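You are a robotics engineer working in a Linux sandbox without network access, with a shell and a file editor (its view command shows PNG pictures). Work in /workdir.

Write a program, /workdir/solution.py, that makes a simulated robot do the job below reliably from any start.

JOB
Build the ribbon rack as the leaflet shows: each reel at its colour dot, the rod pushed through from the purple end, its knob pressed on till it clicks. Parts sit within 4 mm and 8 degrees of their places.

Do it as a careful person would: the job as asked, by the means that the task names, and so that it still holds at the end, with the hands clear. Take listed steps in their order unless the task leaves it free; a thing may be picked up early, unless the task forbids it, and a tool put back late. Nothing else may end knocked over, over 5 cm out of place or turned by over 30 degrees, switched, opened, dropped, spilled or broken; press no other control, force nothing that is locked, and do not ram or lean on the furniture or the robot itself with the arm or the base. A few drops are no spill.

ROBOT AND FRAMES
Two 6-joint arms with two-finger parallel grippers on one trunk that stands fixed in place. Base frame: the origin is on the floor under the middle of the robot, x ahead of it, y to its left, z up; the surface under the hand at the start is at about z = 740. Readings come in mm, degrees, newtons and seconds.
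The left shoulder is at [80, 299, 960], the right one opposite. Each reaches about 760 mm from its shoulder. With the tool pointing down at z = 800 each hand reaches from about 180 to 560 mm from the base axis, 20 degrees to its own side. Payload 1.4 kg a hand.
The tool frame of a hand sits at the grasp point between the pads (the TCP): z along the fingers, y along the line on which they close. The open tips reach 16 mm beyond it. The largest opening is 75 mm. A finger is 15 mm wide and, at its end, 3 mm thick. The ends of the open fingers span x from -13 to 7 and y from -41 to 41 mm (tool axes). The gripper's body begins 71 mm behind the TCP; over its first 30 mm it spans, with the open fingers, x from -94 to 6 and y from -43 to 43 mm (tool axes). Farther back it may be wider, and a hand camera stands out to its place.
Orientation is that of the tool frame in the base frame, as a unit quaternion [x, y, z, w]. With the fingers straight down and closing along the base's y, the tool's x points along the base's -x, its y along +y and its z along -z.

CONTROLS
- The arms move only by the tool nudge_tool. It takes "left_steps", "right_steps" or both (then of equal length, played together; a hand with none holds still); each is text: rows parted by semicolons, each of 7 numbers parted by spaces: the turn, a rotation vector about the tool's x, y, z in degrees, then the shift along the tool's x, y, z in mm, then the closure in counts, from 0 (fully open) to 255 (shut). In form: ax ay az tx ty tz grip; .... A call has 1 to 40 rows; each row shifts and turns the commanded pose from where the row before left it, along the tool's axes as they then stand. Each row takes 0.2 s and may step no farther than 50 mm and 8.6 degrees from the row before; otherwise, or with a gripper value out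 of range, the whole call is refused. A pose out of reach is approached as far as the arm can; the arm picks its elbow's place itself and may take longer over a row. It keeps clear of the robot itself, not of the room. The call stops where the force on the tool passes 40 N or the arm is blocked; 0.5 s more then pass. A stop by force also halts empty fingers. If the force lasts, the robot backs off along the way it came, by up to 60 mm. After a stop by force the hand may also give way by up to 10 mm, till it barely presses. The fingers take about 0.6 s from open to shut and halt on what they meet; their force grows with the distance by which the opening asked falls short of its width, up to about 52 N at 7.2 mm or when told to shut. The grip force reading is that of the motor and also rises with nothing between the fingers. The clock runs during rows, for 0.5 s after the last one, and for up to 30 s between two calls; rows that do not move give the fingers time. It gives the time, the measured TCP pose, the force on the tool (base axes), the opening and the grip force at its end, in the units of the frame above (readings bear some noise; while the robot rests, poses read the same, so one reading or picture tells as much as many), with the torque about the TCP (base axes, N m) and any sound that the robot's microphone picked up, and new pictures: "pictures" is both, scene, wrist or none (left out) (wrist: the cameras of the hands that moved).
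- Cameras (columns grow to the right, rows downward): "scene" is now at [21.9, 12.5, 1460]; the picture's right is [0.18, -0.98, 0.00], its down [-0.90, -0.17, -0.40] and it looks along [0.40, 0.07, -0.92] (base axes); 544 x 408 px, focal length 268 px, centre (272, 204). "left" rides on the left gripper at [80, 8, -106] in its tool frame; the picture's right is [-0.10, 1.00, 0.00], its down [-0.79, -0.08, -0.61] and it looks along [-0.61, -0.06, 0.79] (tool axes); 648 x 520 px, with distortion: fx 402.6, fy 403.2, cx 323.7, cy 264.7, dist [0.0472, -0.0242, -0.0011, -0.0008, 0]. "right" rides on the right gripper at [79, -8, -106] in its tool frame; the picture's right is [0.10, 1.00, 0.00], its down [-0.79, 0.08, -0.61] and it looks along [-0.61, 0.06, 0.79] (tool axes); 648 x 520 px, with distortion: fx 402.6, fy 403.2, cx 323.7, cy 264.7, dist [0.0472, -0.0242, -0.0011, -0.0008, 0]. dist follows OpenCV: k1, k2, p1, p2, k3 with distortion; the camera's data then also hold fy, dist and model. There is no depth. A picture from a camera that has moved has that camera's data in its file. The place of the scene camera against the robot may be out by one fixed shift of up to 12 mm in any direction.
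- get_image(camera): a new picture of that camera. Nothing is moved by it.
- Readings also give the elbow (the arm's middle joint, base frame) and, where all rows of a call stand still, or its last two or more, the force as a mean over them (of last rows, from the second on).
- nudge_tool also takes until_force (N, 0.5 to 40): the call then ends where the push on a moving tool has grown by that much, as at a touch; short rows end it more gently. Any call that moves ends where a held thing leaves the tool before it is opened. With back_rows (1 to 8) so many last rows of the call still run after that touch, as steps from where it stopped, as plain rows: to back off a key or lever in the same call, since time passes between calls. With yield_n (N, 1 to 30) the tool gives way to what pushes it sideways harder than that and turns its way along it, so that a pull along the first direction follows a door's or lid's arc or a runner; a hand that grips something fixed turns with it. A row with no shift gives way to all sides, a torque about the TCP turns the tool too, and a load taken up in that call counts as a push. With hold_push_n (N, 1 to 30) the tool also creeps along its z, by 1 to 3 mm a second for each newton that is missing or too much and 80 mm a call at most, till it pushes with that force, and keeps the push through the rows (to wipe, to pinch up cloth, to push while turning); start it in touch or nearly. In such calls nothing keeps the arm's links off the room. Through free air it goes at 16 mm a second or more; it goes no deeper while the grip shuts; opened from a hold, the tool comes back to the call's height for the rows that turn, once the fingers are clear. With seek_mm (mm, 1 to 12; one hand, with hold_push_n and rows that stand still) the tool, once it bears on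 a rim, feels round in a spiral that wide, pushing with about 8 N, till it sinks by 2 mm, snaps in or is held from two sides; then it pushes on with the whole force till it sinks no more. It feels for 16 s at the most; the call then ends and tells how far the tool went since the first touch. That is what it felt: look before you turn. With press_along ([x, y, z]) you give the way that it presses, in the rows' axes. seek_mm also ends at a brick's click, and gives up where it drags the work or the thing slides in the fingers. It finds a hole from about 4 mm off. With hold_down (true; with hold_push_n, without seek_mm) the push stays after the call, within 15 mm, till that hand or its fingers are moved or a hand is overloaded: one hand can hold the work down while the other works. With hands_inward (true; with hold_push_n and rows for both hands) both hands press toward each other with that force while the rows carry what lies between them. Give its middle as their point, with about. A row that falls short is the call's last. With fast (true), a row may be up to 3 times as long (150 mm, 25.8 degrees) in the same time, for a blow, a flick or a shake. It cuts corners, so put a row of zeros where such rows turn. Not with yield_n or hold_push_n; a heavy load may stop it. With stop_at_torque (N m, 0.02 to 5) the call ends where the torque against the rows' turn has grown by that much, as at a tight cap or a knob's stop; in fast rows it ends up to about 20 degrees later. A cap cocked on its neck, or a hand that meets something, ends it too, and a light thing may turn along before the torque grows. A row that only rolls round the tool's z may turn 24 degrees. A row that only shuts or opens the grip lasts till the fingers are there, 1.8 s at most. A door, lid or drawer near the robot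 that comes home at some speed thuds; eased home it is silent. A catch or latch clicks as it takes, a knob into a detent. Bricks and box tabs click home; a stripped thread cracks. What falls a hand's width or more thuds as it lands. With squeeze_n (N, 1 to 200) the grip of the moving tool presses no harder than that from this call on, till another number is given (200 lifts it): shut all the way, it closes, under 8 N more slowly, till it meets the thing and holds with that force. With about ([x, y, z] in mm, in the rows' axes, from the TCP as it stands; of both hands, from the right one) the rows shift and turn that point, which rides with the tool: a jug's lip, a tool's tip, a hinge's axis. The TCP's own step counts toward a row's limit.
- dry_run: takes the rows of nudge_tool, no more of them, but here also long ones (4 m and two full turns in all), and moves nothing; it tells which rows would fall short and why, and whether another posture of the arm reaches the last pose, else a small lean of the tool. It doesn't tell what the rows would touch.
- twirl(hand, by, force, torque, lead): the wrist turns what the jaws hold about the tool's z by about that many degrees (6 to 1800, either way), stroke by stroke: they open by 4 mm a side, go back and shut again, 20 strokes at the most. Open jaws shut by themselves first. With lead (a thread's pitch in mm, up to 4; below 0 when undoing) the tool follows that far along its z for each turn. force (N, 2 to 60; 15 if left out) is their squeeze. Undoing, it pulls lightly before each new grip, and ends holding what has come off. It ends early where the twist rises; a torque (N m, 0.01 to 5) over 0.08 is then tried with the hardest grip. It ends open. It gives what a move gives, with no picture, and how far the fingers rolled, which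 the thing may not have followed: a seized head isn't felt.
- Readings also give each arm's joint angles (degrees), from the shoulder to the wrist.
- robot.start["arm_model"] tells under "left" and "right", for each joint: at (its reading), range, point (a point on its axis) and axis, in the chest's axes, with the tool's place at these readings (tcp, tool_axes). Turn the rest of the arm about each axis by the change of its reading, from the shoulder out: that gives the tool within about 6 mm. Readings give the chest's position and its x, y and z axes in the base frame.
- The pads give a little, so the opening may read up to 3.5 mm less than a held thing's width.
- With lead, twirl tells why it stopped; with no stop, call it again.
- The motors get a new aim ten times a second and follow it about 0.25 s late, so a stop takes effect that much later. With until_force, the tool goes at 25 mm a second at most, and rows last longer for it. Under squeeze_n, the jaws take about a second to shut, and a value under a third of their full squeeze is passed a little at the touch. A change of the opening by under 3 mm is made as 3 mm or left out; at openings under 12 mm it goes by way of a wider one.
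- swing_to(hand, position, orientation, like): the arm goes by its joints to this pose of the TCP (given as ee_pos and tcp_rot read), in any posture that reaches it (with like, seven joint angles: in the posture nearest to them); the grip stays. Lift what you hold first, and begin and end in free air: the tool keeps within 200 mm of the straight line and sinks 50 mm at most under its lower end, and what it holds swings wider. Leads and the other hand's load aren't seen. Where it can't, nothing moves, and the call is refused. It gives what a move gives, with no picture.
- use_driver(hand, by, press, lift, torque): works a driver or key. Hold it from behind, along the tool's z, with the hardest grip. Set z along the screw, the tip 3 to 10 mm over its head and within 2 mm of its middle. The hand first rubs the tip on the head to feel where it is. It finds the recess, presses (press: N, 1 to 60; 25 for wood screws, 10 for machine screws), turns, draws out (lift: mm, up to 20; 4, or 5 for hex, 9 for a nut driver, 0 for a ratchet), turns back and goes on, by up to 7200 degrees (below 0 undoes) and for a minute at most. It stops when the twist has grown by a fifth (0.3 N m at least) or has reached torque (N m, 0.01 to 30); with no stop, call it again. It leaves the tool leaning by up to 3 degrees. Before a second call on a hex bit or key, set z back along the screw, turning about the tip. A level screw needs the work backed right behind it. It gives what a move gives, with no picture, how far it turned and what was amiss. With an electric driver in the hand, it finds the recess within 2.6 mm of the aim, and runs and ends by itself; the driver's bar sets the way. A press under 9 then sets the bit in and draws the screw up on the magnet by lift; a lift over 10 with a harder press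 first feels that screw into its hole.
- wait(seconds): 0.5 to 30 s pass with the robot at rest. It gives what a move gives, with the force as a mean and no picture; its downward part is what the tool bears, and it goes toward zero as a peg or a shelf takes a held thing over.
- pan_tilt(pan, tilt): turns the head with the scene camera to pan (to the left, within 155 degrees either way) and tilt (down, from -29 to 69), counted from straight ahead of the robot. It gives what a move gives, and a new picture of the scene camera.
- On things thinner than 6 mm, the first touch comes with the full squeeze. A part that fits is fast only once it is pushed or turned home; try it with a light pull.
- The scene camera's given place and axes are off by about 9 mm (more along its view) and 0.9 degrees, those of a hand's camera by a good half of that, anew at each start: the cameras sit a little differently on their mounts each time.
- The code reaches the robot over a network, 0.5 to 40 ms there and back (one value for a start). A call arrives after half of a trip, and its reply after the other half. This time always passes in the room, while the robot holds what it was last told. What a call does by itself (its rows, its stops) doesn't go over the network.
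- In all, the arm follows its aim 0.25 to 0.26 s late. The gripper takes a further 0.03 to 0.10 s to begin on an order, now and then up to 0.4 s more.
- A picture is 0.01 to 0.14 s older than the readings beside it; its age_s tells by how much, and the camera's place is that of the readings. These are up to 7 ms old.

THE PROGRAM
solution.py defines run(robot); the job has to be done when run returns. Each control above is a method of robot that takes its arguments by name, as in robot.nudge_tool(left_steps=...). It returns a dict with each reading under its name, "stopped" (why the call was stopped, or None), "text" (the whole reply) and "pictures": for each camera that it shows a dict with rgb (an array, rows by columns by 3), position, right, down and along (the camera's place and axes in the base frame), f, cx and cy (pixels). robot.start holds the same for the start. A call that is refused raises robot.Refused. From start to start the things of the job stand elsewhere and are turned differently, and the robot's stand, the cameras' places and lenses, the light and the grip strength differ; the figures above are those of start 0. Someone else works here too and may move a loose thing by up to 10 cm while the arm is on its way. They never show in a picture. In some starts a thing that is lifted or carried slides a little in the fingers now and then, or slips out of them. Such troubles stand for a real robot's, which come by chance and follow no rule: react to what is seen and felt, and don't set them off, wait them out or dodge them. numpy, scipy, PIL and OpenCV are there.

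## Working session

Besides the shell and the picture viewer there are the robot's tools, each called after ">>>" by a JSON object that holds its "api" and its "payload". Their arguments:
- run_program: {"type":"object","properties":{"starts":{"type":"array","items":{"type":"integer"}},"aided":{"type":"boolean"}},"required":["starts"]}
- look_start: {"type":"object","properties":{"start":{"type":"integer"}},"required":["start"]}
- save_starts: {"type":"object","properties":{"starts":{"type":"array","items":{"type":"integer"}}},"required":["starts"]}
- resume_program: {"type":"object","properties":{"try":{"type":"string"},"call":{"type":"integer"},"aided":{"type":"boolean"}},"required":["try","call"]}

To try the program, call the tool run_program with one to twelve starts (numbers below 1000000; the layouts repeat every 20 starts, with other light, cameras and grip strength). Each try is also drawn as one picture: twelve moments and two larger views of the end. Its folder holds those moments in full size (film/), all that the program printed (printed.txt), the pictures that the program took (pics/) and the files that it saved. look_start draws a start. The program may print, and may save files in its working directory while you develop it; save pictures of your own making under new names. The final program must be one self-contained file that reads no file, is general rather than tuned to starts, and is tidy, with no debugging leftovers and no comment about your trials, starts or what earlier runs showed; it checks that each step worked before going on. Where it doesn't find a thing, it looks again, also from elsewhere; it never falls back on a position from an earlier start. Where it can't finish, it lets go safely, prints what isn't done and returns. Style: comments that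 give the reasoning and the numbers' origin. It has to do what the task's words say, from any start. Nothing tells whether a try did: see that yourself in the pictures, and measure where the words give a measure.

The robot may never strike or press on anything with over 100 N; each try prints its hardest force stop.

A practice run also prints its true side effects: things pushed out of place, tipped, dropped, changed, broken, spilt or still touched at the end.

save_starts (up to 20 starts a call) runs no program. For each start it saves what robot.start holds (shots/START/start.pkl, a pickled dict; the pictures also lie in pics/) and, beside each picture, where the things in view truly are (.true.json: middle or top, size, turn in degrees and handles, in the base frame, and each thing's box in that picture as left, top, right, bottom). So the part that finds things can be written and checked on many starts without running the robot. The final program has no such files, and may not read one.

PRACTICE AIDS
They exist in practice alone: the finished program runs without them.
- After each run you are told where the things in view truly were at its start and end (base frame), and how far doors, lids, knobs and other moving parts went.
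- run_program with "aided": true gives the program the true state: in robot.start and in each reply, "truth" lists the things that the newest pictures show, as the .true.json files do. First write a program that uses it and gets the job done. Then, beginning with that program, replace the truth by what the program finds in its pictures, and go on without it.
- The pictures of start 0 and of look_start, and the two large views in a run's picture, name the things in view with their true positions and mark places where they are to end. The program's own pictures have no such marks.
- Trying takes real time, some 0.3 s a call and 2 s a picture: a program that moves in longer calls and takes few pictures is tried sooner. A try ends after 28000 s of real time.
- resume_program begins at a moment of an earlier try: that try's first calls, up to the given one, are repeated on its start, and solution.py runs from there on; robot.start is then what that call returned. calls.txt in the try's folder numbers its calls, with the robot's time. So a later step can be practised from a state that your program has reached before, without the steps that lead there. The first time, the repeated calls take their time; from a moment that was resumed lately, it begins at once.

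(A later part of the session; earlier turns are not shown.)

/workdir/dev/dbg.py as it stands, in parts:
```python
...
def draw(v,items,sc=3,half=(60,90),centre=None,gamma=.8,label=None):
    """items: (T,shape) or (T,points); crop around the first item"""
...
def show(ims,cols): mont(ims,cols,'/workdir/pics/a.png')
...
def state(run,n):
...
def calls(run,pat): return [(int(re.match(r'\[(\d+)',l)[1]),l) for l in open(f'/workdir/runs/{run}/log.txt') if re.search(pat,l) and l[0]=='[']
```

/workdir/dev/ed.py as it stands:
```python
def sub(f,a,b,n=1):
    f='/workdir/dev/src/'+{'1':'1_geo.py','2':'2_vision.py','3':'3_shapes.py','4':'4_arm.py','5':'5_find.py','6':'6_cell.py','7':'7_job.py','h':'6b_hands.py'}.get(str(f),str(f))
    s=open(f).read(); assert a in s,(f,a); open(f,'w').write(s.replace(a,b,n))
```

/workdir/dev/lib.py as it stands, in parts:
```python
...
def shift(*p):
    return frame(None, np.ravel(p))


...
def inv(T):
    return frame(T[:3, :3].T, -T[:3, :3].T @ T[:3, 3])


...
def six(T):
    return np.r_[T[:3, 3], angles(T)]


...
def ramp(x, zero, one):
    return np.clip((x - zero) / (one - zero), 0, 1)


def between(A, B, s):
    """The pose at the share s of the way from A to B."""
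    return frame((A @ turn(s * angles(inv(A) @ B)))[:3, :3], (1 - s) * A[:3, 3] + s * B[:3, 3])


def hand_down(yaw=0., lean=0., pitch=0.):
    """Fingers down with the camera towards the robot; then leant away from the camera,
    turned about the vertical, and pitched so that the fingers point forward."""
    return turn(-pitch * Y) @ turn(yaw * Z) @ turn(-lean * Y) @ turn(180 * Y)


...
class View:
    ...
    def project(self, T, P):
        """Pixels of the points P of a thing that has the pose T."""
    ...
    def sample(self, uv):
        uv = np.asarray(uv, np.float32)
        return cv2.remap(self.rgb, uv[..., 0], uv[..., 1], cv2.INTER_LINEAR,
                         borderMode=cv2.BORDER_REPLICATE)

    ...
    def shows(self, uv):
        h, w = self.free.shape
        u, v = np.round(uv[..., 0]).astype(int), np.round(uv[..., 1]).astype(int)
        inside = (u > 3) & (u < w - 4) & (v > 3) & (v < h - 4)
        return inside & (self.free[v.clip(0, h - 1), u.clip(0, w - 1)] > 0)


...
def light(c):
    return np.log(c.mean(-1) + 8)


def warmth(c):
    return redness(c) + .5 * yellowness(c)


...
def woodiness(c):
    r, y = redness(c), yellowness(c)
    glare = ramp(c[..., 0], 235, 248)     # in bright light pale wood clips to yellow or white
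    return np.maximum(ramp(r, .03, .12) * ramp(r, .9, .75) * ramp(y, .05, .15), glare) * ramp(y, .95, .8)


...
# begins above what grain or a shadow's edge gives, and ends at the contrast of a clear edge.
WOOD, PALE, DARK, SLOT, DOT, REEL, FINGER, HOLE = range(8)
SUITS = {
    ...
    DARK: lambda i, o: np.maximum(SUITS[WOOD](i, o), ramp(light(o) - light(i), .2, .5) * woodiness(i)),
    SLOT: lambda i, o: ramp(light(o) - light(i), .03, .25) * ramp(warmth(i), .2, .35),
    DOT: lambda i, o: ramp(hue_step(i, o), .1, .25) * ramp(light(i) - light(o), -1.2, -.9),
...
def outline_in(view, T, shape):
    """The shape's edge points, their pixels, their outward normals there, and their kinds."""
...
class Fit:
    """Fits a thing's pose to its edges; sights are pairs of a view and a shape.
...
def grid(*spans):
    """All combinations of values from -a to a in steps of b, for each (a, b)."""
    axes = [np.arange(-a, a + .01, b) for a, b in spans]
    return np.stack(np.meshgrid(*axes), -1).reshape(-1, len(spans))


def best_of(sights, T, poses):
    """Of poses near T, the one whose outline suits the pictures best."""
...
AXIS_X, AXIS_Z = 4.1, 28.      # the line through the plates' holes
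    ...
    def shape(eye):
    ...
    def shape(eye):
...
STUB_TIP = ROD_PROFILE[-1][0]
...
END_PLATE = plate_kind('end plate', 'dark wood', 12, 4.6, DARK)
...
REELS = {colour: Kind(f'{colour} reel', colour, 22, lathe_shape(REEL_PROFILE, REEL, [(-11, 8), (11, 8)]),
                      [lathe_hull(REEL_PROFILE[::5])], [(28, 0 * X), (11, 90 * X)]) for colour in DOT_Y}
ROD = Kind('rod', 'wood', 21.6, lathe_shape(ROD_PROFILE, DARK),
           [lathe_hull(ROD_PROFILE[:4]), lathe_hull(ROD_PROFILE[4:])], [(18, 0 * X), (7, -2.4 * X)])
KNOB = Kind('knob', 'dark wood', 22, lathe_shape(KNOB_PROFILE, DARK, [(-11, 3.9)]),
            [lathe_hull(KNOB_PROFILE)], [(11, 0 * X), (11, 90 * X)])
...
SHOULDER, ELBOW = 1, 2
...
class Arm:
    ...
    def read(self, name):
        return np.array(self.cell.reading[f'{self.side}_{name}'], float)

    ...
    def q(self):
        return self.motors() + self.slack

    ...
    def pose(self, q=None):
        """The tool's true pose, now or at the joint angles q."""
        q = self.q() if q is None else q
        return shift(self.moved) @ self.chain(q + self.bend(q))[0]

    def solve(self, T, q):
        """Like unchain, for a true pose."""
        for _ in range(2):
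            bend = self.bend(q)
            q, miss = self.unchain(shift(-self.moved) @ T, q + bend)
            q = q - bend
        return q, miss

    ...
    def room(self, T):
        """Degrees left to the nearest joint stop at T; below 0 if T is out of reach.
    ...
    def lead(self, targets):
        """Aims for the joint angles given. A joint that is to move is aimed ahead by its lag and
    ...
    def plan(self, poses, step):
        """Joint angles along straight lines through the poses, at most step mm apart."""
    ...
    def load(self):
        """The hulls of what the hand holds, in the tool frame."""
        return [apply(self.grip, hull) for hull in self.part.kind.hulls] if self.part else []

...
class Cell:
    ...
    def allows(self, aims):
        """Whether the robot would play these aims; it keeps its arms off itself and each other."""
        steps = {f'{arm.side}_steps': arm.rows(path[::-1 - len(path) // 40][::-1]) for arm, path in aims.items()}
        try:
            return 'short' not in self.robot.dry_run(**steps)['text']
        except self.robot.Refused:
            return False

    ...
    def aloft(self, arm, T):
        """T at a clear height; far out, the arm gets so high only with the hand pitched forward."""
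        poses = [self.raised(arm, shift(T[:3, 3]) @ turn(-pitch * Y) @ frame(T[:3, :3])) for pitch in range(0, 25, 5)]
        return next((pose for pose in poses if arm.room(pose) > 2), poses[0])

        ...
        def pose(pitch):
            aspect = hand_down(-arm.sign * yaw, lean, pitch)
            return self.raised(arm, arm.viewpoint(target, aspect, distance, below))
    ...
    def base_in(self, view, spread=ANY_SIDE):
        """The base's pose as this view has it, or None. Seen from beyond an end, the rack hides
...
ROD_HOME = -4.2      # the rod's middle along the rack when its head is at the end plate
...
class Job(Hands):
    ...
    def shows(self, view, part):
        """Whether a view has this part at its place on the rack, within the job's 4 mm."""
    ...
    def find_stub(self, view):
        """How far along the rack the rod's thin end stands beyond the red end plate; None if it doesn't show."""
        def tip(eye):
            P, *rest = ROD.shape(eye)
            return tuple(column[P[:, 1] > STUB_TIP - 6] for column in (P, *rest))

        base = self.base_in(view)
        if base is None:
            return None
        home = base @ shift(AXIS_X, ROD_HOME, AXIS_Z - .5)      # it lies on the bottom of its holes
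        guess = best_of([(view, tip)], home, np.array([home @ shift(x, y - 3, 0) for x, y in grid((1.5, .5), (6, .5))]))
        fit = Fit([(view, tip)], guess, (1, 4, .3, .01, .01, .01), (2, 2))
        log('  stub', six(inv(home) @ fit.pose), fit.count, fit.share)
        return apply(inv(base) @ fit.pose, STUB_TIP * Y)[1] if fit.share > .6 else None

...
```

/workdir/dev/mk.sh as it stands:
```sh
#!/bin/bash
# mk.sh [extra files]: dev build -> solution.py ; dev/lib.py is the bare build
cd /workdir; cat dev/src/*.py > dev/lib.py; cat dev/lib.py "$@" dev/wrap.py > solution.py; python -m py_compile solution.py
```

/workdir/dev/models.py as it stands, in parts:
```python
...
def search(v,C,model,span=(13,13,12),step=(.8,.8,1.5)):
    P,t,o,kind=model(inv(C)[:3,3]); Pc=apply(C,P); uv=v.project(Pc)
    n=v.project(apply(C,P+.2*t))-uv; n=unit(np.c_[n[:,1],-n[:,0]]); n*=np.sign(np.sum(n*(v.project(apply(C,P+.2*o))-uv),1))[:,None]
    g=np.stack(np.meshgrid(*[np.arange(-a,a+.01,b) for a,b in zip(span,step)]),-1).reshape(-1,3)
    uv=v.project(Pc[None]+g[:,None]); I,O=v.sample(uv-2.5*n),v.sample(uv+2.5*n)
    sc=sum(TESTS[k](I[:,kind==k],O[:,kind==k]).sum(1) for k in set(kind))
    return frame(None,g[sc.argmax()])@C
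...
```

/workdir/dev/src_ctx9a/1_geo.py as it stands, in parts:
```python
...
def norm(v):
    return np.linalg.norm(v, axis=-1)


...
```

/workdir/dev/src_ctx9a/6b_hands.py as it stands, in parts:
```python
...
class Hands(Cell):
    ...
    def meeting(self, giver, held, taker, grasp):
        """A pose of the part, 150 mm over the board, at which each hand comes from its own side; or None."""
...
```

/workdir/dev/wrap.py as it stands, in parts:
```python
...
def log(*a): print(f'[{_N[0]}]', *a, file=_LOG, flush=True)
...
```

View /workdir/pics/a.png

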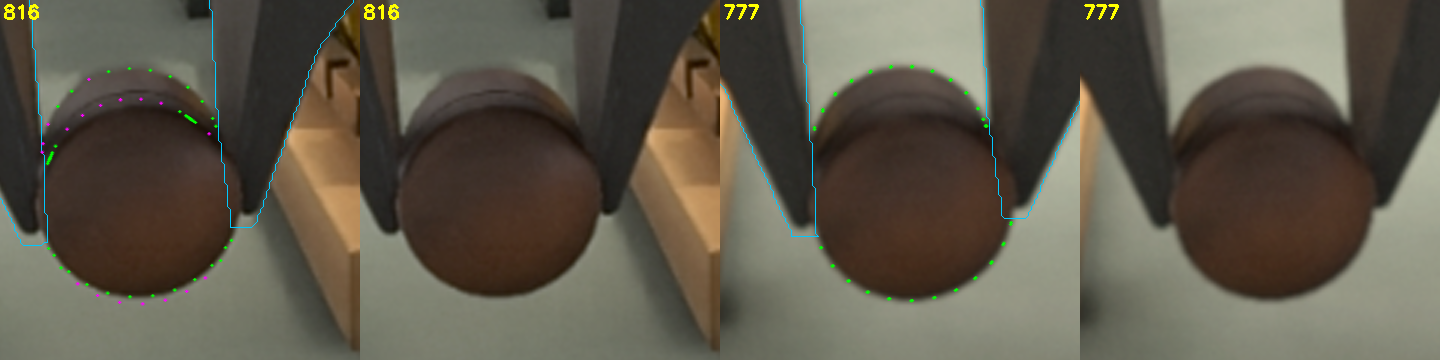

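```bash
cd /workdir && python - <<'P'
import glob,re,numpy as np
R=[];
for d in sorted(glob.glob('runs/02[4-9]*')+glob.glob('runs/030*')):
    try: L=open(d+'/log.txt').read().split('\n')
    except: continue
    kind=None; last=None
    for l in L:
        if 'PLATE' in l: kind='P'
        if 'REEL' in l: kind='R'
        m=re.search(r' tap \[([^\]]*)\] \[([^\]]*)\]',l)
        if m: last=[kind,float(m[1].split()[2]),float(m[2].split()[2]),None,None,d[5:]]; R.append(last)
        m=re.search(r' home \[([^\]]*)\] \[([^\]]*)\]',l)
        if m and last and last[3] is None: last[3]=float(m[1].split()[2]); last[4]=float(m[2].split()[2])
for k in 'PR':
    v=[r for r in R if r[0]==k]
    print(k,len(v))
    print(' rim taps',np.percentile([r[1] for r in v if r[3] is None],[0,5,50,95,100]).round(1),'force',np.percentile([r[2] for r in v if r[3] is None],[0,5,50,95,100]).round(1))
    g=[r for r in v if r[3] is not None and r[3]<5.5]
    print(' good taps',np.percentile([r[1] for r in g],[0,5,50,80,90,95,100]).round(1),'home z',np.percentile([r[3] for r in g],[0,5,50,95,100]).round(1),'home F',np.percentile([r[4] for r in g],[0,5,50,95,100]).round(1))
    print(' bad',[(r[1],r[2],r[3],r[4],r[5]) for r in v if r[3] is not None and r[3]>=5.5])
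P
sed -n 1,212p dev/src/5_find.py
```

```text
P 98
 rim taps [-1.2 -1.1  0.   0.5  0.5] force [3.4 3.4 3.6 3.8 3.8]
 good taps [-12.  -11.5  -6.9  -5.8  -5.1  -4.5  -4.2] home z [0.  0.6 1.2 1.7 3.5] home F [1.6 2.4 5.1 7.8 9.6]
 bad []
R 64
 rim taps [1.5 1.5 1.9 3.7 3.9] force [3.2 3.3 4.4 5.7 5.8]
 good taps [-17.7 -12.1  -8.6  -7.7  -7.1  -6.5  -5. ] home z [-1.7 -1.1  1.7  4.   4.9] home F [0.3 1.4 5.5 8.5 9.6]
 bad [(-8.09, -1.7, 6.61, -0.2, '030_start303'), (-3.34, 3.1, 34.75, 18.6, '030_start304')]
# ---------------------------------------------------------------- finding things

def grown(mask, pixels):
    return cv2.dilate(mask, np.ones((2 * pixels + 1,) * 2, np.uint8))


def middle_of(mask):
    m = cv2.moments(mask)
    return np.array([m['m10'], m['m01']]) / max(m['m00'], 1)


def blobs(view, colours):
    """Patches of these colours. Each limit lies about midway between the colours that it parts."""
    rgb = cv2.GaussianBlur(view.rgb, (0, 0), .8)
    r, y = redness(rgb), yellowness(rgb)
    masks = {'red': (r > .7) & (abs(y) < .35), 'yellow': y > 1, 'green': (r < -.3) & (y > .15),
             'blue': (y < -.3) & (r < 0), 'purple': (y < -.35) & (r > .15),
             'wood': (woodiness(rgb) > .7) & (y > .12)}
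    for colour in colours:
        mask = cv2.morphologyEx(masks[colour] * view.free, cv2.MORPH_OPEN, np.ones((3, 3), np.uint8))
        for contour in cv2.findContours(mask, cv2.RETR_EXTERNAL, cv2.CHAIN_APPROX_SIMPLE)[0]:
            if cv2.contourArea(contour) > 15:
                yield colour, cv2.drawContours(np.zeros_like(mask), [contour], 0, 1, cv2.FILLED)


def overlap(view, blob, hulls, T):
    """How well these bodies cover the blob, from 0 to 1; what the view hides doesn't count."""
    mask = view.paint(hulls, T) & view.free
    return cv2.countNonZero(mask & blob) / cv2.countNonZero(mask | blob)


def lay_over(view, blob, kind, rest):
    """The part at rest in this way, set and turned to cover the blob best, and their overlap."""
    middle, hulls = middle_of(blob), kind.seen(rest)[1]
    centre = np.vstack(hulls).mean(0)
    z = apply(rest, centre)[2]
    spot = view.at_height(middle, z)[0]

    def laid(yaw):
        T = turn(yaw * Z) @ rest
        T = shift(spot - apply(T, centre)) @ T
        T = shift(spot - view.at_height(middle_of(view.paint(hulls, T)), z)[0]) @ T
        return overlap(view, blob, hulls, T), yaw, T

    yaws = range(0, 360, 20)
    if kind is ROD:       # so thin a thing overlaps only when it lies along the blob
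        along = cv2.fitLine(cv2.findNonZero(blob), cv2.DIST_L2, 0, .01, .01)[:2, 0]
        way = view.at_height(middle + 9 * along, z)[0] - spot
        yaws = np.degrees(np.arctan2(-way[0], way[1])) + np.array([0, 180])
    _, yaw, _ = max(map(laid, yaws))
    share, _, T = max(laid(yaw + more) for more in range(-12, 13, 3))
    return share, Part(kind, T)


def sightings(view, kinds, rack):
    """For each blob, the parts that it may be, best first. Wood has to show as a whole, and as it
    can't be told from the rack, the rack is masked."""
    edge, bare = grown(1 - view.free, 2), view.without(rack)
    edge[[0, -1]] = edge[:, [0, -1]] = 1
    # The leaflet's drawings look much like the parts. But the mat is greener than paper, and what
    # has rolled off it is nearer than the leaflet, which stands 230 mm or more behind the base.
    mat = (yellowness(view.rgb) - redness(view.rgb) > .1) & (redness(view.rgb) < .05) | (bare.free < view.free)
    for colour in {kind.colour.split()[-1] for kind in kinds}:
        seen = bare if colour == 'wood' else view
        for _, blob in blobs(seen, [colour]):
            inside = view.rgb[blob > 0]
            if len(inside) < 150 or colour == 'wood' and (blob & edge).any():      # a knob covers over 400 pixels
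                continue
            shade = 'pale ' if np.median(yellowness(inside) - redness(inside)) > .04 else 'dark '
            rolled_off = (colour != 'wood' or shade == 'dark ') and (
                view.at_height(middle_of(blob), BOARD_Z)[0, 0] < rack[0][:, 0].mean() + 230)
            if mat[grown(blob, 9) > grown(blob, 4)].mean() < .35 and not rolled_off:
                continue
            laid = [lay_over(seen, blob, kind, rest) for kind in kinds for rest in kind.rests
                    if kind.colour in (colour, shade + colour)]
            laid.sort(key=lambda each: -each[0])
            if laid and laid[0][0] > .45:
                yield [part for share, part in laid if share > max(.45, laid[0][0] - .12)]


def at_rest(view, T, z):
    """A quarter pixel of blur passes for 3 mm of distance, so the height that a part rests at is
    surer than what its size tells: within 7 mm, T is slid to z along the line of sight."""
    ray, rise = T[:3, 3] - view.pose[:3, 3], z - T[2, 3]
    return shift(ray * rise / ray[2]) @ T if abs(rise) < 7 else T


def fit_each(views, shape, T, spread):
    """A pose has to hold in all views, but for the shift that the arm's own error explains.
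    Gives each view's fit, the count of all, and their share."""
    fits = [Fit([(view, shape)], T, spread, (6, 3, 2)) for view in views]
    count = sum(fit.count for fit in fits)
    return fits, count, count / max(30, sum(fit.shown for fit in fits))


def resting(views, kind, guesses):
    """Of guesses at one of the part's usual rests, each from one view, the best: pose, count and share."""
    best = None, 0, 0
    for view, rest in guesses:
        shape, spin = kind.seen(rest)[0], .01 if kind.round else 2
        T = Fit([(view, shape)], rest, (4, 4, 4, 1, spin, 6), (6, 3, 2)).pose
        fits, count, share = fit_each(views, shape, T, (2, 2, 2, .5, spin / 4, 1))
        log('    guess', kind.name, round(share, 2), [fit.count for fit in fits], six(T))
        if share > best[2]:
            poses = [at_rest(other, fit.pose, rest[2, 3]) for other, fit in zip(views, fits)]
            best = between(poses[0], poses[-1], .5), count, share
    return best


def attitudes(kind):
    """Turns about 20 degrees apart, with the axes spread over the sphere by the golden angle."""
    n = np.arange(100 if kind is KNOB else 50)      # the others are the same on both faces
    return [turn(yaw * Z) @ turn(up * X) @ turn(spin * Y)
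            for yaw, up in zip(137.5 * n, np.degrees(np.arcsin(.99 - n / 50)))
            for spin in range(0, 360, 360 if kind.round else 20)]


def tumbled(views, kind, near, guesses, others):
    """Like resting, for a part that has fallen and may lie or lean in any way. It is set where the
    lines of sight to its blobs meet, and then shifted and turned till it covers them best."""
    centre, size = np.vstack(kind.hulls).mean(0), np.ptp(np.vstack(kind.hulls), axis=0).max()
    patches, planes, through = [], [], []
    for view in views:
        view = view.without(others) if 'wood' in kind.colour else view
        about = view.paint([near + box(*[(-size / 2, size / 2)] * 2, (-10, 10))])
        found = [blob for _, blob in blobs(view, kind.colour.split()[-1:])]
        blob = max(found, key=lambda blob: (blob & about).sum(), default=None)
        if blob is not None and (blob & about).sum() > 100:
            patches.append((view, blob))
            ray = view.rays(middle_of(blob))[0]
            planes.append(np.eye(3) - np.outer(ray, ray))
            through.append(planes[-1] @ view.pose[:3, 3])
    if len(patches) < 2:
        return None, 0, 0

    def cover(T):
        sunk = max(0, BOARD_Z - 2 - Part(kind, T).bottom())
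        return np.mean([overlap(view, blob, kind.hulls, T) for view, blob in patches]) - .02 * sunk

    def climb(T):
        best, degrees = cover(T), 100 / size      # the turn that moves its ends by about 1 mm
        for step in 4, 4, 4, 2, 2, 2, 1, 1, .5:
            for x in step * np.r_[np.eye(6), -np.eye(6)] * np.repeat([1, degrees], 3):
                moved = T @ shift(centre) @ twist(x) @ shift(-centre)
                if (covered := cover(moved)) > best:
                    best, T = covered, moved
        return best, T

    spot = np.linalg.solve(sum(planes), sum(through))
    starts = [] if kind is ROD else [shift(spot) @ R @ shift(-centre) for R in attitudes(kind)]
    starts = sorted(starts, key=cover)[-14:] + [T for _, T in guesses]
    climbed = sorted(map(climb, starts), key=lambda each: -each[0])[:6]
    best = None, 0, 0
    for covered, T in climbed:
        if covered > max(.55, climbed[0][0] - .08):
            spin = .01 if kind.round else 1
            T = Fit([(view, kind.shape) for view in views], T, (2, 2, 2, 3, 3 * spin, 3), (5, 3)).pose
            fits, count, share = fit_each(views, kind.shape, T, (1.5, 1.5, 1.5, 1, spin, 1))
            log('    tumbled', kind.name, round(covered, 2), round(share, 2), [fit.count for fit in fits], six(T))
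            if count > best[1]:
                best = between(fits[0].pose, fits[-1].pose, .5), count, share
    return best


def make_out(views, seen, rack, others):
    """A part that was seen from afar as these close views show it, or None. At a usual rest about
    90 % of its outline fits; a part that has tumbled can pass for that to 75 %."""
    kind, near = seen.kind, seen.middle()
    guesses = [(view, part.pose) for view in views for parts in sightings(view, [kind], rack)
               for part in parts if norm(part.middle() - near) < (60 if kind in REELS.values() else 30)]
    guesses = guesses or [(view, seen.pose) for view in views]      # it may touch another of its colour
    if kind is KNOB:      # its two ends differ too little for the blob to tell
        guesses += [(view, T @ turn(180 * Z)) for view, T in guesses]
    pose, count, share = resting(views, kind, guesses)
    if share < .85:
        fallen = tumbled(views, kind, near, guesses, rack + others)
        if fallen[1] > 1.1 * count or share < .6:
            pose, count, share = fallen
    return Part(kind, pose) if share > .45 else None


def bases_from_dots(view):
    """Rough poses of the base, one for each row of dots in the right order and at the right pitch."""
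    dots = []
    for colour, blob in blobs(view, DOT_Y):
        uv = middle_of(blob)
        p, du, dv = view.at_height(uv + np.array([[0, 0], [1, 0], [0, 1]]), BOARD_Z + BASE_HEIGHT)
        if 50 < blob.sum() * abs(np.cross(du - p, dv - p)[2]) < 300:     # a dot covers 150 mm2
            dots.append((DOT_Y[colour], uv, p))
    rows = {}
    for y1, _, p1 in dots:
        for y2, _, p2 in dots:
            if y2 < y1 and abs(norm(p1 - p2) / (y1 - y2) - 1) < .25:
                way = (p1 - p2) / (y1 - y2)
                row = tuple(i for i, (y, _, p) in enumerate(dots) if norm(p2 + way * (y - y2) - p) < 6)
                rows[row] = frame(np.array([np.cross(unit(way), Z), unit(way), Z]).T, p2 - way * y2)
    for row in sorted(rows, key=len, reverse=True)[:3]:
        T = rows[row] @ shift(-DOT_X * X)
        P, uv = [[DOT_X, dots[i][0], 0] for i in row], [dots[i][1] for i in row]
        x = least_squares(lambda x: np.r_[(view.project(T @ twist(x), P) - uv).ravel(),
                                          x / [15, 15, 15, 2, 2, 5]], np.zeros(6), loss='soft_l1').x
        yield T @ twist(x)


def bare_base(view):
    """The pose of the empty base, wherever it is in the view, or None."""
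    for guess in bases_from_dots(view):
        fit = Fit([(view, base_shape)], guess, (20, 20, 20, 5, 5, 5), (20, 12, 6, 3, 2))
        if fit.share > .6 and fit.count > 150 and fit.pose[2, 2] > .96:
            return fit.pose
    return None
```

```bash
cd /workdir && sed -n 693,704p runs/030_start309/calls.txt; cat dev/py | head -40; dev/py <<'P'
job=state('030_start309',700); L,R=job.arms
print(L.q().round(),R.q().round())
T=L.pose()@L.grip; print(six(T).round(), T[:3,:3].round(2))
grasp=shift(0,0,29)@hand_down()
for k in 0,1,1.6:
    G=T@shift(k*np.array([0,20,45]))@grasp
    print(k,R.room(G),R.solve(G,np.array([0,45,75,55,90,0.]))[0].round(),G[:3,3].round(),G[:3,2].round(2))
G=T@shift(1.6*np.array([0,20,45]))@grasp
up=R.pose(); over=job.aloft(R,G)
for s in .25,.5,.75,1:
    W=job.aloft(R,between(up,over,s)); print(s,R.room(W),R.solve(W,R.q())[0].round())
P
```

```text
693 852.9 s nudge_tool
694 854.7 s nudge_tool
695 855.0 s dry_run
696 859.9 s nudge_tool
697 860.1 s dry_run
698 865.0 s nudge_tool
699 866.0 s nudge_tool
700 867.2 s nudge_tool
701 869.0 s wait
702 870.0 s nudge_tool
703 871.0 s nudge_tool
704 872.1 s nudge_tool
#!/bin/bash
# run a python script from stdin with dev helpers
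cd /workdir; (echo "import sys; sys.path.insert(0,'/workdir/dev')"; echo "from dbg import *"; cat) > /tmp/_p.py; python /tmp/_p.py
[ 20.  35. 121.   6.  18. 107.] [-20.   1. 112.  66.  91. -21.]
[ 341.   -0.  900.  -13. -101.  134.] [[-0.97 -0.07 -0.25]
 [ 0.25 -0.27 -0.93]
 [-0.   -0.96  0.28]]
0 13.236047784267669 [  37.   11.  162.  -64.   51. -103.] [333. -27. 908.] [ 0.25  0.93 -0.28]
1 5.676768119042805 [  27.    8.  169.  -64.   42. -108.] [321. -74. 902.] [ 0.25  0.93 -0.28]
1.6 2.29454026002702 [  20.    6.  173.  -61.   36. -113.] [ 314. -103.  898.] [ 0.25  0.93 -0.28]
0.25 38.13783801849914 [ -3. -26. 137.  44.  84. -37.]
0.5 16.777030654677617 [ 14. -47. 158.  21.  78. -54.]
0.75 -0.38815783184162456 [ 20. -43. 175. -15.  61. -79.]
1 2.29454026002702 [  20.    6.  173.  -61.   36. -113.]
```

```bash
cd /workdir && cp -r dev/src dev/src_ctx10a && python - <<'P'
import sys; sys.path.insert(0,'dev')
from ed import sub
# --- arms
sub(4,'''        An elbow within 22 degrees of straight counts as a stop, as the arm can't steer there."""''',
'''        An elbow within 22 degrees of straight counts as a stop, as the arm can't steer there.
        A wrist that is bent further than it reads halts early in the stretched arm: by up to 2.5 degrees
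        for each degree of its offset, and the elbow by 1.5, as their lag behind the aims shows."""''')
sub(4,'''        return min((q - self.limits[:, 0]).min(), (self.limits[:, 1] - q).min(), q[ELBOW] - 22)''',
'''        bent = max(0, self.offsets[WRIST])
        return min((q - self.limits[:, 0]).min(), (self.limits[:, 1] - q).min(), q[ELBOW] - 22 - 1.5 * bent,
                   self.limits[WRIST, 1] - q[WRIST] - 2.5 * bent)''')
sub(4,'SHOULDER, ELBOW = 1, 2','SHOULDER, ELBOW, WRIST = 1, 2, 3')
sub(4,'''            # A joint that was dragged to the end shows one edge of its band, to about 0.2 degrees.
''','''            # A joint that was dragged to the end shows one edge of its band, to about 0.2 degrees.
            # One that is 3 degrees off has been held up by more than friction.
''')
sub(4,'''                if way:
                    H =''','''                if way and abs(seen - way * half[j]) < 3:
                    H =''')
sub(4,'''        """These aims, with more between them where a row would pass its 50 mm or 8.6 degrees."""''',
'''        """These aims, with more between them where a row would pass its 50 mm or 8.6 degrees.
        No joint gets more than that either, or it would overshoot."""''')
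sub(4,'''            n = int(max(norm(step[:3]) / 45, norm(step[3:]) / 8)) + 1''',
'''            n = int(max(norm(step[:3]) / 45, norm(step[3:]) / 8, abs(aim - last).max() / 8.6)) + 1''')
# --- travel
sub(6,'''            if self.allows({arm: arm.lead(arm.plan(way, 30))}):
                break
        else:''','''            with contextlib.suppress(OutOfReach):
                if self.allows({arm: arm.lead(arm.plan(way, 30))}):
                    break
        else:''')
# --- hand-over
sub('h','''    def meeting(self, giver, held, taker, grasp):
        """A pose of the part, 150 mm over the board, at which each hand comes from its own side; or None."""
''','''    def meeting(self, giver, held, usual):
        """A pose of the part, 150 mm over the board, at which each hand comes from its own side; or None."""
        taker, grasp, before = usual.arm, usual.grasp, shift(1.6 * np.array(usual.aside)) @ usual.grasp
''')
sub('h','''        rooms = [(min(giver.room(T @ held), taker.room(T @ grasp)), T)''',
'''        rooms = [(min(giver.room(T @ held), taker.room(T @ grasp), taker.room(T @ before)), T)''')
sub('h','site = self.meeting(arm, held, taker, usual.grasp)','site = self.meeting(arm, held, usual)')
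P
grep -n "usual = planner" -A3 dev/src/6b_hands.py; sed -n 1,60p dev/src/1_geo.py; sed -n 1,40p dev/src/3_shapes.py; cat dev/dbg.py | head -70
```

```text
280:        usual = planner(Part(kind, shift(self.base[:3, 3] * [1, 1, 0] + 170 * taker.sign * Y) @ kind.rests[0]))
281-        if kind in (ROD, KNOB) or not usual:
282-            return None
283-        solids = [ConvexHull(apply(T, piece)).equations for T in (usual.grasp, shift(usual.aside) @ usual.grasp)
"""Builds the ribbon rack in the leaflet's order: end plates, dividers, reels, rod, knob.

The arms' readings are out by millimetres and degrees, while a plate has 0.4 mm to spare on either
side of its slot. So the work is done by the hand cameras, with the rack's base as the reference:

- The outlines of known shapes are fitted to the pictures. That gives each camera's place on its
  hand (from the fingers), each arm's joint offsets (from the base) and the pose of every part.
- Before each fine move the base is looked at again from where the hand then is, so that what is
  left of the arm's error drops out.
- The arms are steered in joint space, where friction and backlash can be made up for.
- Every step is checked by eye, by the fingers' opening or by ear. After a trouble the hands get
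  clear, look anew and try again. A part that has fallen is taken as it lies, and then handed over
  or set down so that it can be had in the usual grasp.
"""
import collections
import contextlib
import copy
import functools
import re

import cv2
import numpy as np
from scipy.optimize import least_squares
from scipy.spatial import ConvexHull
from scipy.spatial.transform import Rotation

X, Y, Z = np.eye(3)


# ---------------------------------------------------------------- geometry
# Poses are 4 x 4 matrices; lengths are in mm and angles in degrees.

def frame(R=None, p=(0, 0, 0)):
    T = np.eye(4)
    if R is not None:
        T[:3, :3] = R
    T[:3, 3] = p
    return T


def shift(*p):
    return frame(None, np.ravel(p))


def turn(v):
    """About the vector v, by its length."""
    return frame(Rotation.from_rotvec(np.radians(v)).as_matrix())


def twist(x):
    """The pose for three shifts and three turns; six() is the way back."""
    return shift(x[:3]) @ turn(x[3:])


def inv(T):
    return frame(T[:3, :3].T, -T[:3, :3].T @ T[:3, 3])


def apply(T, P):
    return np.asarray(P, float) @ T[:3, :3].T + T[:3, 3]
# ---------------------------------------------------------------- shapes
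# A shape maps the eye's place to outline points, their directions, outward sides and kinds.
# The sizes are those of the kit and of the gripper, as measured in close pictures of them.

def line(a, b, outward, kind, step=2.5, trim=1.):
    """Edge points from a to b; trim keeps them off the corners, which blur rounds."""
    a, b = np.array(a, float), np.array(b, float)
    length = norm(b - a) - 2 * trim
    n = max(1, round(length / step))
    P = a + np.outer(trim + (np.arange(n) + .5) * length / n, unit(b - a))
    return P, np.tile(unit(b - a), (n, 1)), np.tile(outward, (n, 1)), np.full(n, kind)


def arc(centre, r, kind, n=16, start=0., end=2 * np.pi, up=Z):
    a = start + (np.arange(n) + .5) * (end - start) / n
    outward = np.outer(np.cos(a), X) + np.outer(np.sin(a), up)
    along = np.outer(-np.sin(a), X) + np.outer(np.cos(a), up)
    return centre + r * outward, along, outward, np.full(n, kind)


def box(xs, ys, zs):
    return np.array([[x, y, z] for x in xs for y in ys for z in zs], float)


def filled(hulls):
    """The corners of convex bodies, and points on the lines between them."""
    pairs = [(hull[::1 + len(hull) // 12], s) for hull in hulls for s in (.2, .5)]
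    return np.vstack(hulls + [(s * P[:, None] + (1 - s) * P).reshape(-1, 3) for P, s in pairs])


def join(pieces):
    return tuple(np.concatenate(column) for column in zip(*pieces))


# The surface at about 740, plus the board with its mat. The arms are calibrated to this height,
# so it needn't be exact.
BOARD_Z = 748.
# The base's frame lies in the middle of its top; y runs to the red end, x away from the dots.
BASE_HEIGHT = 17.5
AXIS_X, AXIS_Z = 4.1, 28.      # the line through the plates' holes
import pickle,sys
sys.path.insert(0,'/workdir/dev')
from lib import *
from bundle import mont
np.set_printoptions(suppress=True,precision=2,linewidth=200)
def load(run):
    out={}
    for v in pickle.load(open(f'/workdir/runs/{run}/views.pkl','rb')):
        w=View(dict(v['pic'],rgb=cv2.imdecode(v['rgb'],1))); w.pose=v['pose']; w.free=cv2.imdecode(v['free'],0); w.marks=v['marks']; w.n=v['n']; w.hand='dist' in v['pic']; out[v['n']]=w
    return out
def draw(v,items,sc=3,half=(60,90),centre=None,gamma=.8,label=None):
    """items: (T,shape) or (T,points); crop around the first item"""
    im=cv2.resize((255*(v.rgb/255.)**gamma).astype(np.uint8),None,fx=sc,fy=sc,interpolation=cv2.INTER_CUBIC if sc>1 else cv2.INTER_AREA)
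    for T,sh in items:
        if callable(sh):
            P,e,n,w=find_edges(v,T,sh,2); uv=v.project(T,P); good=(abs(np.sum((uv-e)*n,1))<1)&(w>.15)
        else: uv=v.project(T,sh); good=np.ones(len(uv),bool)
        if centre is None and len(uv): centre=(uv.min(0)+uv.max(0))/2
        for p,g in zip(uv,good): cv2.circle(im,tuple(np.round(((p+.5)*sc-.5)*16).astype(int)),18,(0,255,0) if g else (255,0,255),-1,cv2.LINE_AA,4)
    if half: im=cv2.getRectSubPix(im,(int(2*half[0]*sc),int(2*half[1]*sc)),tuple(float(round(c*sc)) for c in centre))
    im=np.ascontiguousarray(im[::-1,::-1,::-1]); cv2.putText(im,str(label or v.n),(3,18),0,.6,(0,255,255),2); return im
def show(ims,cols): mont(ims,cols,'/workdir/pics/a.png')
import lib as _lib, re, glob
LOG=[]
_lib.log=lambda *a: LOG.append(a)
KN={k.name:k for k in [END_PLATE,DIVIDER,ROD,KNOB,*REELS.values()]}
_S={}
def state(run,n):
    if run not in _S: _S[run]=pickle.load(open(f'/workdir/runs/{run}/states.pkl','rb'))
    st=pickle.loads(_S[run][n])
    def part(p):
        if p is None: return None
        q=Part.__new__(Part); q.__dict__.update(p[1]); q.kind=KN[p[0]]; return q
    class R: start=st['reading']
    j=Job(R); j.__dict__.update(st['rest']); j.built=[part(p) for p in st['built']]; j.loose=[part(p) for p in st['loose']]
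    for a,d in zip(j.arms,st['arms']): a.__dict__.update(d); a.part=part(d['part'])
    return j
def calls(run,pat): return [(int(re.match(r'\[(\d+)',l)[1]),l) for l in open(f'/workdir/runs/{run}/log.txt') if re.search(pat,l) and l[0]=='[']
```

```bash
cd /workdir && python - <<'P'
import sys; sys.path.insert(0,'dev')
from ed import sub
sub('h',"        if kind in (ROD, KNOB) or not usual:","        if kind in (ROD, KNOB) or not usual or usual.arm is arm:")
sub(7,'''        def tip(eye):
            P, *rest = ROD.shape(eye)
            return tuple(column[P[:, 1] > STUB_TIP - 6] for column in (P, *rest))
''','''        def tip(eye):      # pale, against the dark plate
            P, along, outward, _ = ROD.shape(eye)
            return tuple(column[P[:, 1] > STUB_TIP - 6] for column in (P, along, outward, np.full(len(P), PALE)))
''')
P
dev/mk.sh >/dev/null; dev/py <<'P'
for s in range(300,312):
    run=f'030_start{s}'; V=load(run); out=[]
    cs=calls(run,' stub ')
    for n,l in (cs if len(cs)<6 else cs[:3]+cs[-3:]):
        m=max(k for k in V if k<=n and V[k].pose[1,3]>100 and V[k].hand)
        job=state(run,n); LOG.clear(); r=job.find_stub(V[m]); st=[x for x in LOG if 'stub' in x[0]]
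        out.append(f"{m}: {'--' if r is None else round(r-ROD_HOME-STUB_TIP,1)} ({st[0][3]:.2f} was {float(l.split()[-1]):.2f})" if st else 'nobase')
    print(s,*out)
    n=calls(run,r' rod \[')[0][0]
    n=calls(run,r'\]   rod \[')[0][0]; m=max(k for k in V if k<=n and V[k].pose[1,3]>100); job=state(run,m); LOG.clear()
    res=[job.shows(V[m],p) for p in job.built if p.kind in REELS.values()]
    print('     reels',res,[(x[3],x[4]) for x in LOG if 'left' in x[0]])
P
```

```text
300 658: 0.3 (0.67 was 0.72) 663: -- (0.56 was 0.61)
     reels [np.True_, np.True_, np.True_, np.True_, np.True_] [(61, 0.68), (77, 0.84), (70, 0.76), (58, 0.6), (63, 0.66)]
301 762: -- (0.22 was 0.17) 766: -- (0.33 was 0.33) 769: -- (0.39 was 0.17) 776: 1.1 (0.89 was 0.89) 781: -- (0.44 was 0.39)
     reels [np.True_, np.True_, np.True_, np.True_, np.True_] [(52, 0.58), (56, 0.61), (65, 0.71), (53, 0.55), (62, 0.65)]
302 875: -4.7 (1.00 was 1.00) 878: -- (0.33 was 0.33) 881: -- (0.33 was 0.33) 902: -- (0.50 was 0.50) 909: 0.5 (0.94 was 0.94) 914: -- (0.44 was 0.28)
     reels [np.True_, np.True_, np.True_, np.True_, np.True_] [(62, 0.69), (68, 0.74), (57, 0.62), (65, 0.68), (65, 0.68)]
303 801: -0.5 (0.83 was 0.72) 806: -- (0.44 was 0.44)
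     reels [np.True_, np.True_, False, np.True_, np.True_] [(56, 0.62), (65, 0.71), (16, 0.17), (66, 0.69), (61, 0.64)]
304 717: -0.3 (0.61 was 0.61) 722: -- (0.33 was 0.33)
     reels [np.True_, np.True_, np.True_, np.True_, np.True_] [(60, 0.67), (73, 0.79), (69, 0.75), (62, 0.65), (73, 0.76)]
305 748: -- (0.50 was 0.81) 751: -0.2 (0.83 was 0.83) 756: -- (0.11 was 0.50)
     reels [np.True_, np.True_, np.True_, np.True_, np.True_] [(60, 0.67), (49, 0.53), (55, 0.6), (63, 0.66), (70, 0.73)]
306 787: -5.2 (0.89 was 0.89) 790: -0.1 (0.89 was 0.89) 795: -- (0.17 was 0.28)
     reels [np.True_, np.True_, np.True_, np.True_, np.True_] [(65, 0.72), (66, 0.72), (66, 0.72), (61, 0.64), (71, 0.74)]
307 675: -0.0 (0.67 was 0.61) 680: -- (0.33 was 0.33)
     reels [np.True_, np.True_, np.True_, np.True_, np.True_] [(63, 0.7), (64, 0.7), (76, 0.83), (57, 0.59), (72, 0.75)]
308 701: -1.1 (0.89 was 0.89) 706: -- (0.28 was 0.33)
     reels [np.True_, np.True_, np.True_, np.True_, np.True_] [(62, 0.69), (59, 0.64), (62, 0.67), (62, 0.65), (61, 0.64)]
309 946: -- (0.12 was 0.25) 949: -- (0.25 was 0.28) 952: -- (0.17 was 0.22) 1041: -- (0.11 was 0.17) 1569: 0.4 (0.83 was 0.83) 1574: 0.0 (0.61 was 0.83)
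     reels [np.True_, np.True_, np.True_, np.True_, np.True_] [(66, 0.72), (73, 0.79), (74, 0.77), (64, 0.67), (65, 0.68)]
310 711: -0.1 (0.83 was 0.78) 716: -- (0.22 was 0.28)
     reels [np.True_, np.True_, np.True_, np.True_, np.True_] [(61, 0.68), (69, 0.75), (63, 0.68), (56, 0.58), (71, 0.74)]
311 796: -- (0.28 was 0.28) 799: -0.1 (0.94 was 0.11) 803: -0.5 (0.81 was 0.81) 808: -- (0.17 was 0.22)
     reels [np.True_, np.True_, np.True_, np.True_, np.True_] [(66, 0.73), (69, 0.75), (63, 0.68), (55, 0.57), (68, 0.71)]
```

```bash
cd /workdir && dev/py <<'P'
def tip(eye):
    P, along, outward, _ = ROD.shape(eye)
    return tuple(column[P[:, 1] > STUB_TIP - 6] for column in (P, along, outward, np.full(len(P), PALE)))
ims=[]
for s,m in (302,878),(310,716),(306,795),(301,762),(305,756),(311,808):
    run=f'030_start{s}'; V=load(run); job=state(run,m); v=V[m]
    base=job.base_in(v); home=base@shift(AXIS_X,ROD_HOME,AXIS_Z-.5)
    G=grid((4,.5),(8,.5)); poses=np.array([home@shift(x,y-3,0) for x,y in G])
    g=best_of([(v,tip)],home,poses); f=Fit([(v,tip)],g,(1,4,.3,.01,.01,.01),(2,2))
    print(s,m,six(inv(home)@g)[:2],six(inv(home)@f.pose)[:2],f.count,f.shown)
    plate=[p for p in job.built if p.kind is END_PLATE and p.pose[1,3]>0][0]
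    ims.append(draw(v,[(f.pose,tip),(base@plate.pose,END_PLATE.in_slot)],5,(32,32)))
    P,uv,n,kind=outline_in(v,home@shift(0,-3,0),tip)
    c=v.sample(v.project(home,[[0,95,3],[8,88,-5],[0,110,-28]])[None])[0]; print('  stub,plate,base',c.round(),woodiness(c),light(c),warmth(c))
show(ims,3)
P
```

```text
302 878 [-2.   1.5] [-2.1   0.98] 7 18
  stub,plate,base [[147. 108.  68.]
 [109.  75.  42.]
 [110.  81.  49.]] [1. 1. 1.] [4.75 4.42 4.48] [0.5  0.6  0.51]
310 716 [2.5 0.5] [ 2.38 -0.3 ] 5 18
  stub,plate,base [[124.  83.  48.]
 [ 36.  22.  13.]
 [ 72.  54.  31.]] [1. 1. 1.] [4.53 3.45 4.1 ] [0.61 0.57 0.5 ]
306 795 [3. 1.] [2.9  0.21] 7 18
  stub,plate,base [[89. 59. 34.]
 [30. 19.  9.]
 [68. 49. 31.]] [1. 1. 1.] [4.23 3.31 4.05] [0.6  0.58 0.48]
301 762 [ 3.5 -1. ] [3.48 0.6 ] 14 18
  stub,plate,base [[92. 65. 40.]
 [68. 47. 28.]
 [74. 54. 34.]] [1. 1. 1.] [4.3  4.01 4.13] [0.52 0.54 0.47]
305 756 [2. 1.] [1.93 0.36] 4 18
  stub,plate,base [[102.  68.  40.]
 [ 32.  19.  10.]
 [ 66.  48.  29.]] [1. 1. 1.] [4.36 3.34 4.02] [0.6  0.61 0.49]
311 808 [-3.  2.] [-3.05  1.73] 4 16
  stub,plate,base [[164. 114.  64.]
 [ 52.  29.  15.]
 [121.  83.  45.]] [1. 1. 1.] [4.8  3.69 4.51] [0.61 0.71 0.62]
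```

View /workdir/pics/a.png

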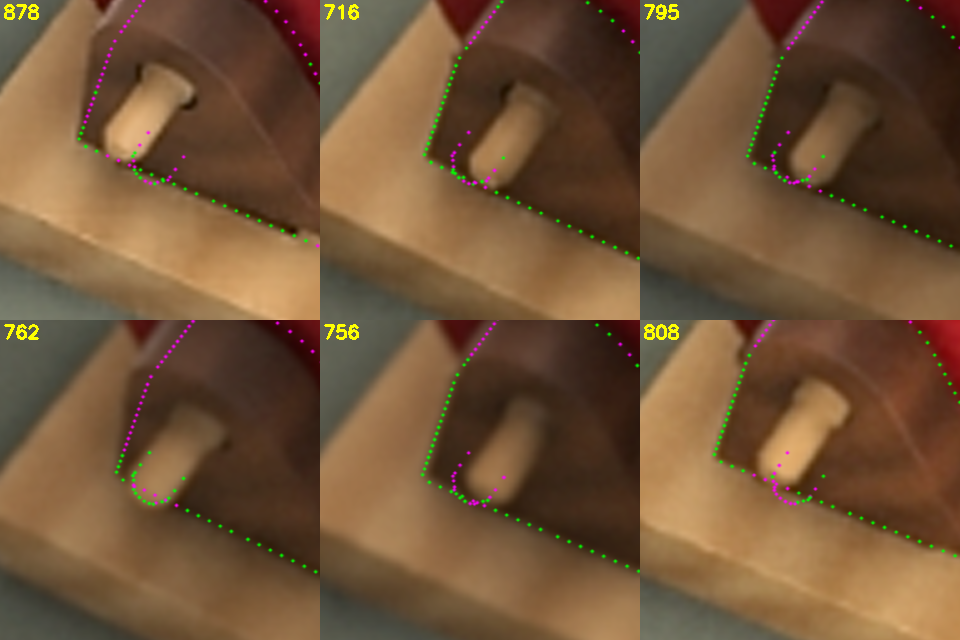

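```bash
cd /workdir && python - <<'P'
import sys; sys.path.insert(0,'dev')
from ed import sub
sub(2,"WOOD, PALE, DARK, SLOT, DOT, REEL, FINGER, HOLE = range(8)","WOOD, PALE, DARK, BRIGHT, SLOT, DOT, REEL, FINGER, HOLE = range(9)")
sub(2,"    SLOT: lambda i, o:","    BRIGHT: lambda i, o: ramp(light(i) - light(o), .03, .25) * woodiness(i),\n    SLOT: lambda i, o:")
sub(7,"""        def tip(eye):      # pale, against the dark plate
            P, along, outward, _ = ROD.shape(eye)
            return tuple(column[P[:, 1] > STUB_TIP - 6] for column in (P, along, outward, np.full(len(P), PALE)))
""","""        def tip(eye):      # it shows against the dark plate
            P, along, outward, _ = ROD.shape(eye)
            return tuple(column[P[:, 1] > STUB_TIP - 9] for column in (P, along, outward, np.full(len(P), BRIGHT)))
""")
sub(7,"for x, y in grid((1.5, .5), (6, .5))]))","for x, y in grid((3, .5), (6, .5))]))")
P
dev/mk.sh >/dev/null; dev/py <<'P'
for s in range(300,312):
    run=f'030_start{s}'; V=load(run); out=[]
    cs=calls(run,' stub ')
    for n,l in (cs if len(cs)<6 else cs[:3]+cs[-3:]):
        m=max(k for k in V if k<=n and V[k].pose[1,3]>100 and V[k].hand)
        job=state(run,n); LOG.clear(); r=job.find_stub(V[m]); st=[x for x in LOG if 'stub' in x[0]]
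        out.append(f"{m}: {st[0][1][0]:.1f},{st[0][1][1]:.1f} ({st[0][3]:.2f})" if st else 'nobase')
    print(s,*out)
P
```

```text
300 658: 2.4,-2.1 (0.28) 663: -0.0,-2.4 (0.89)
301 762: 3.1,0.4 (0.75) 766: 3.5,-0.9 (0.70) 769: 2.8,0.0 (0.85) 776: 0.2,1.3 (0.80) 781: 0.5,-1.6 (0.70)
302 875: 0.9,-6.2 (0.78) 878: 3.1,-2.1 (0.89) 881: 3.2,-2.0 (0.78) 902: 1.0,-0.1 (0.89) 909: 0.6,0.6 (0.94) 914: 1.1,-2.1 (0.89)
303 801: 0.4,-0.4 (0.85) 806: -0.4,-1.6 (0.50)
304 717: -1.2,-5.0 (0.65) 722: 0.0,-2.9 (0.60)
305 748: 1.2,-4.5 (0.83) 751: 1.3,-0.1 (0.85) 756: -0.1,-3.6 (0.50)
306 787: 0.8,-5.5 (0.95) 790: 1.0,-1.1 (0.70) 795: 1.0,-1.7 (0.67)
307 675: 1.3,-4.5 (0.89) 680: -0.1,-3.4 (0.78)
308 701: 0.6,-1.2 (0.90) 706: -0.3,-2.8 (0.50)
309 946: 0.9,-5.3 (0.30) 949: -1.5,-5.0 (0.20) 952: 0.6,-5.1 (0.40) 1041: 1.9,-5.2 (0.35) 1569: 2.7,-0.8 (0.60) 1574: 2.1,-3.5 (0.44)
310 711: 1.1,-0.3 (0.85) 716: -0.3,-3.2 (0.75)
311 796: -0.9,-1.5 (1.00) 799: -0.0,-1.5 (0.72) 803: 0.8,-0.2 (0.89) 808: 0.1,-3.0 (0.56)
```

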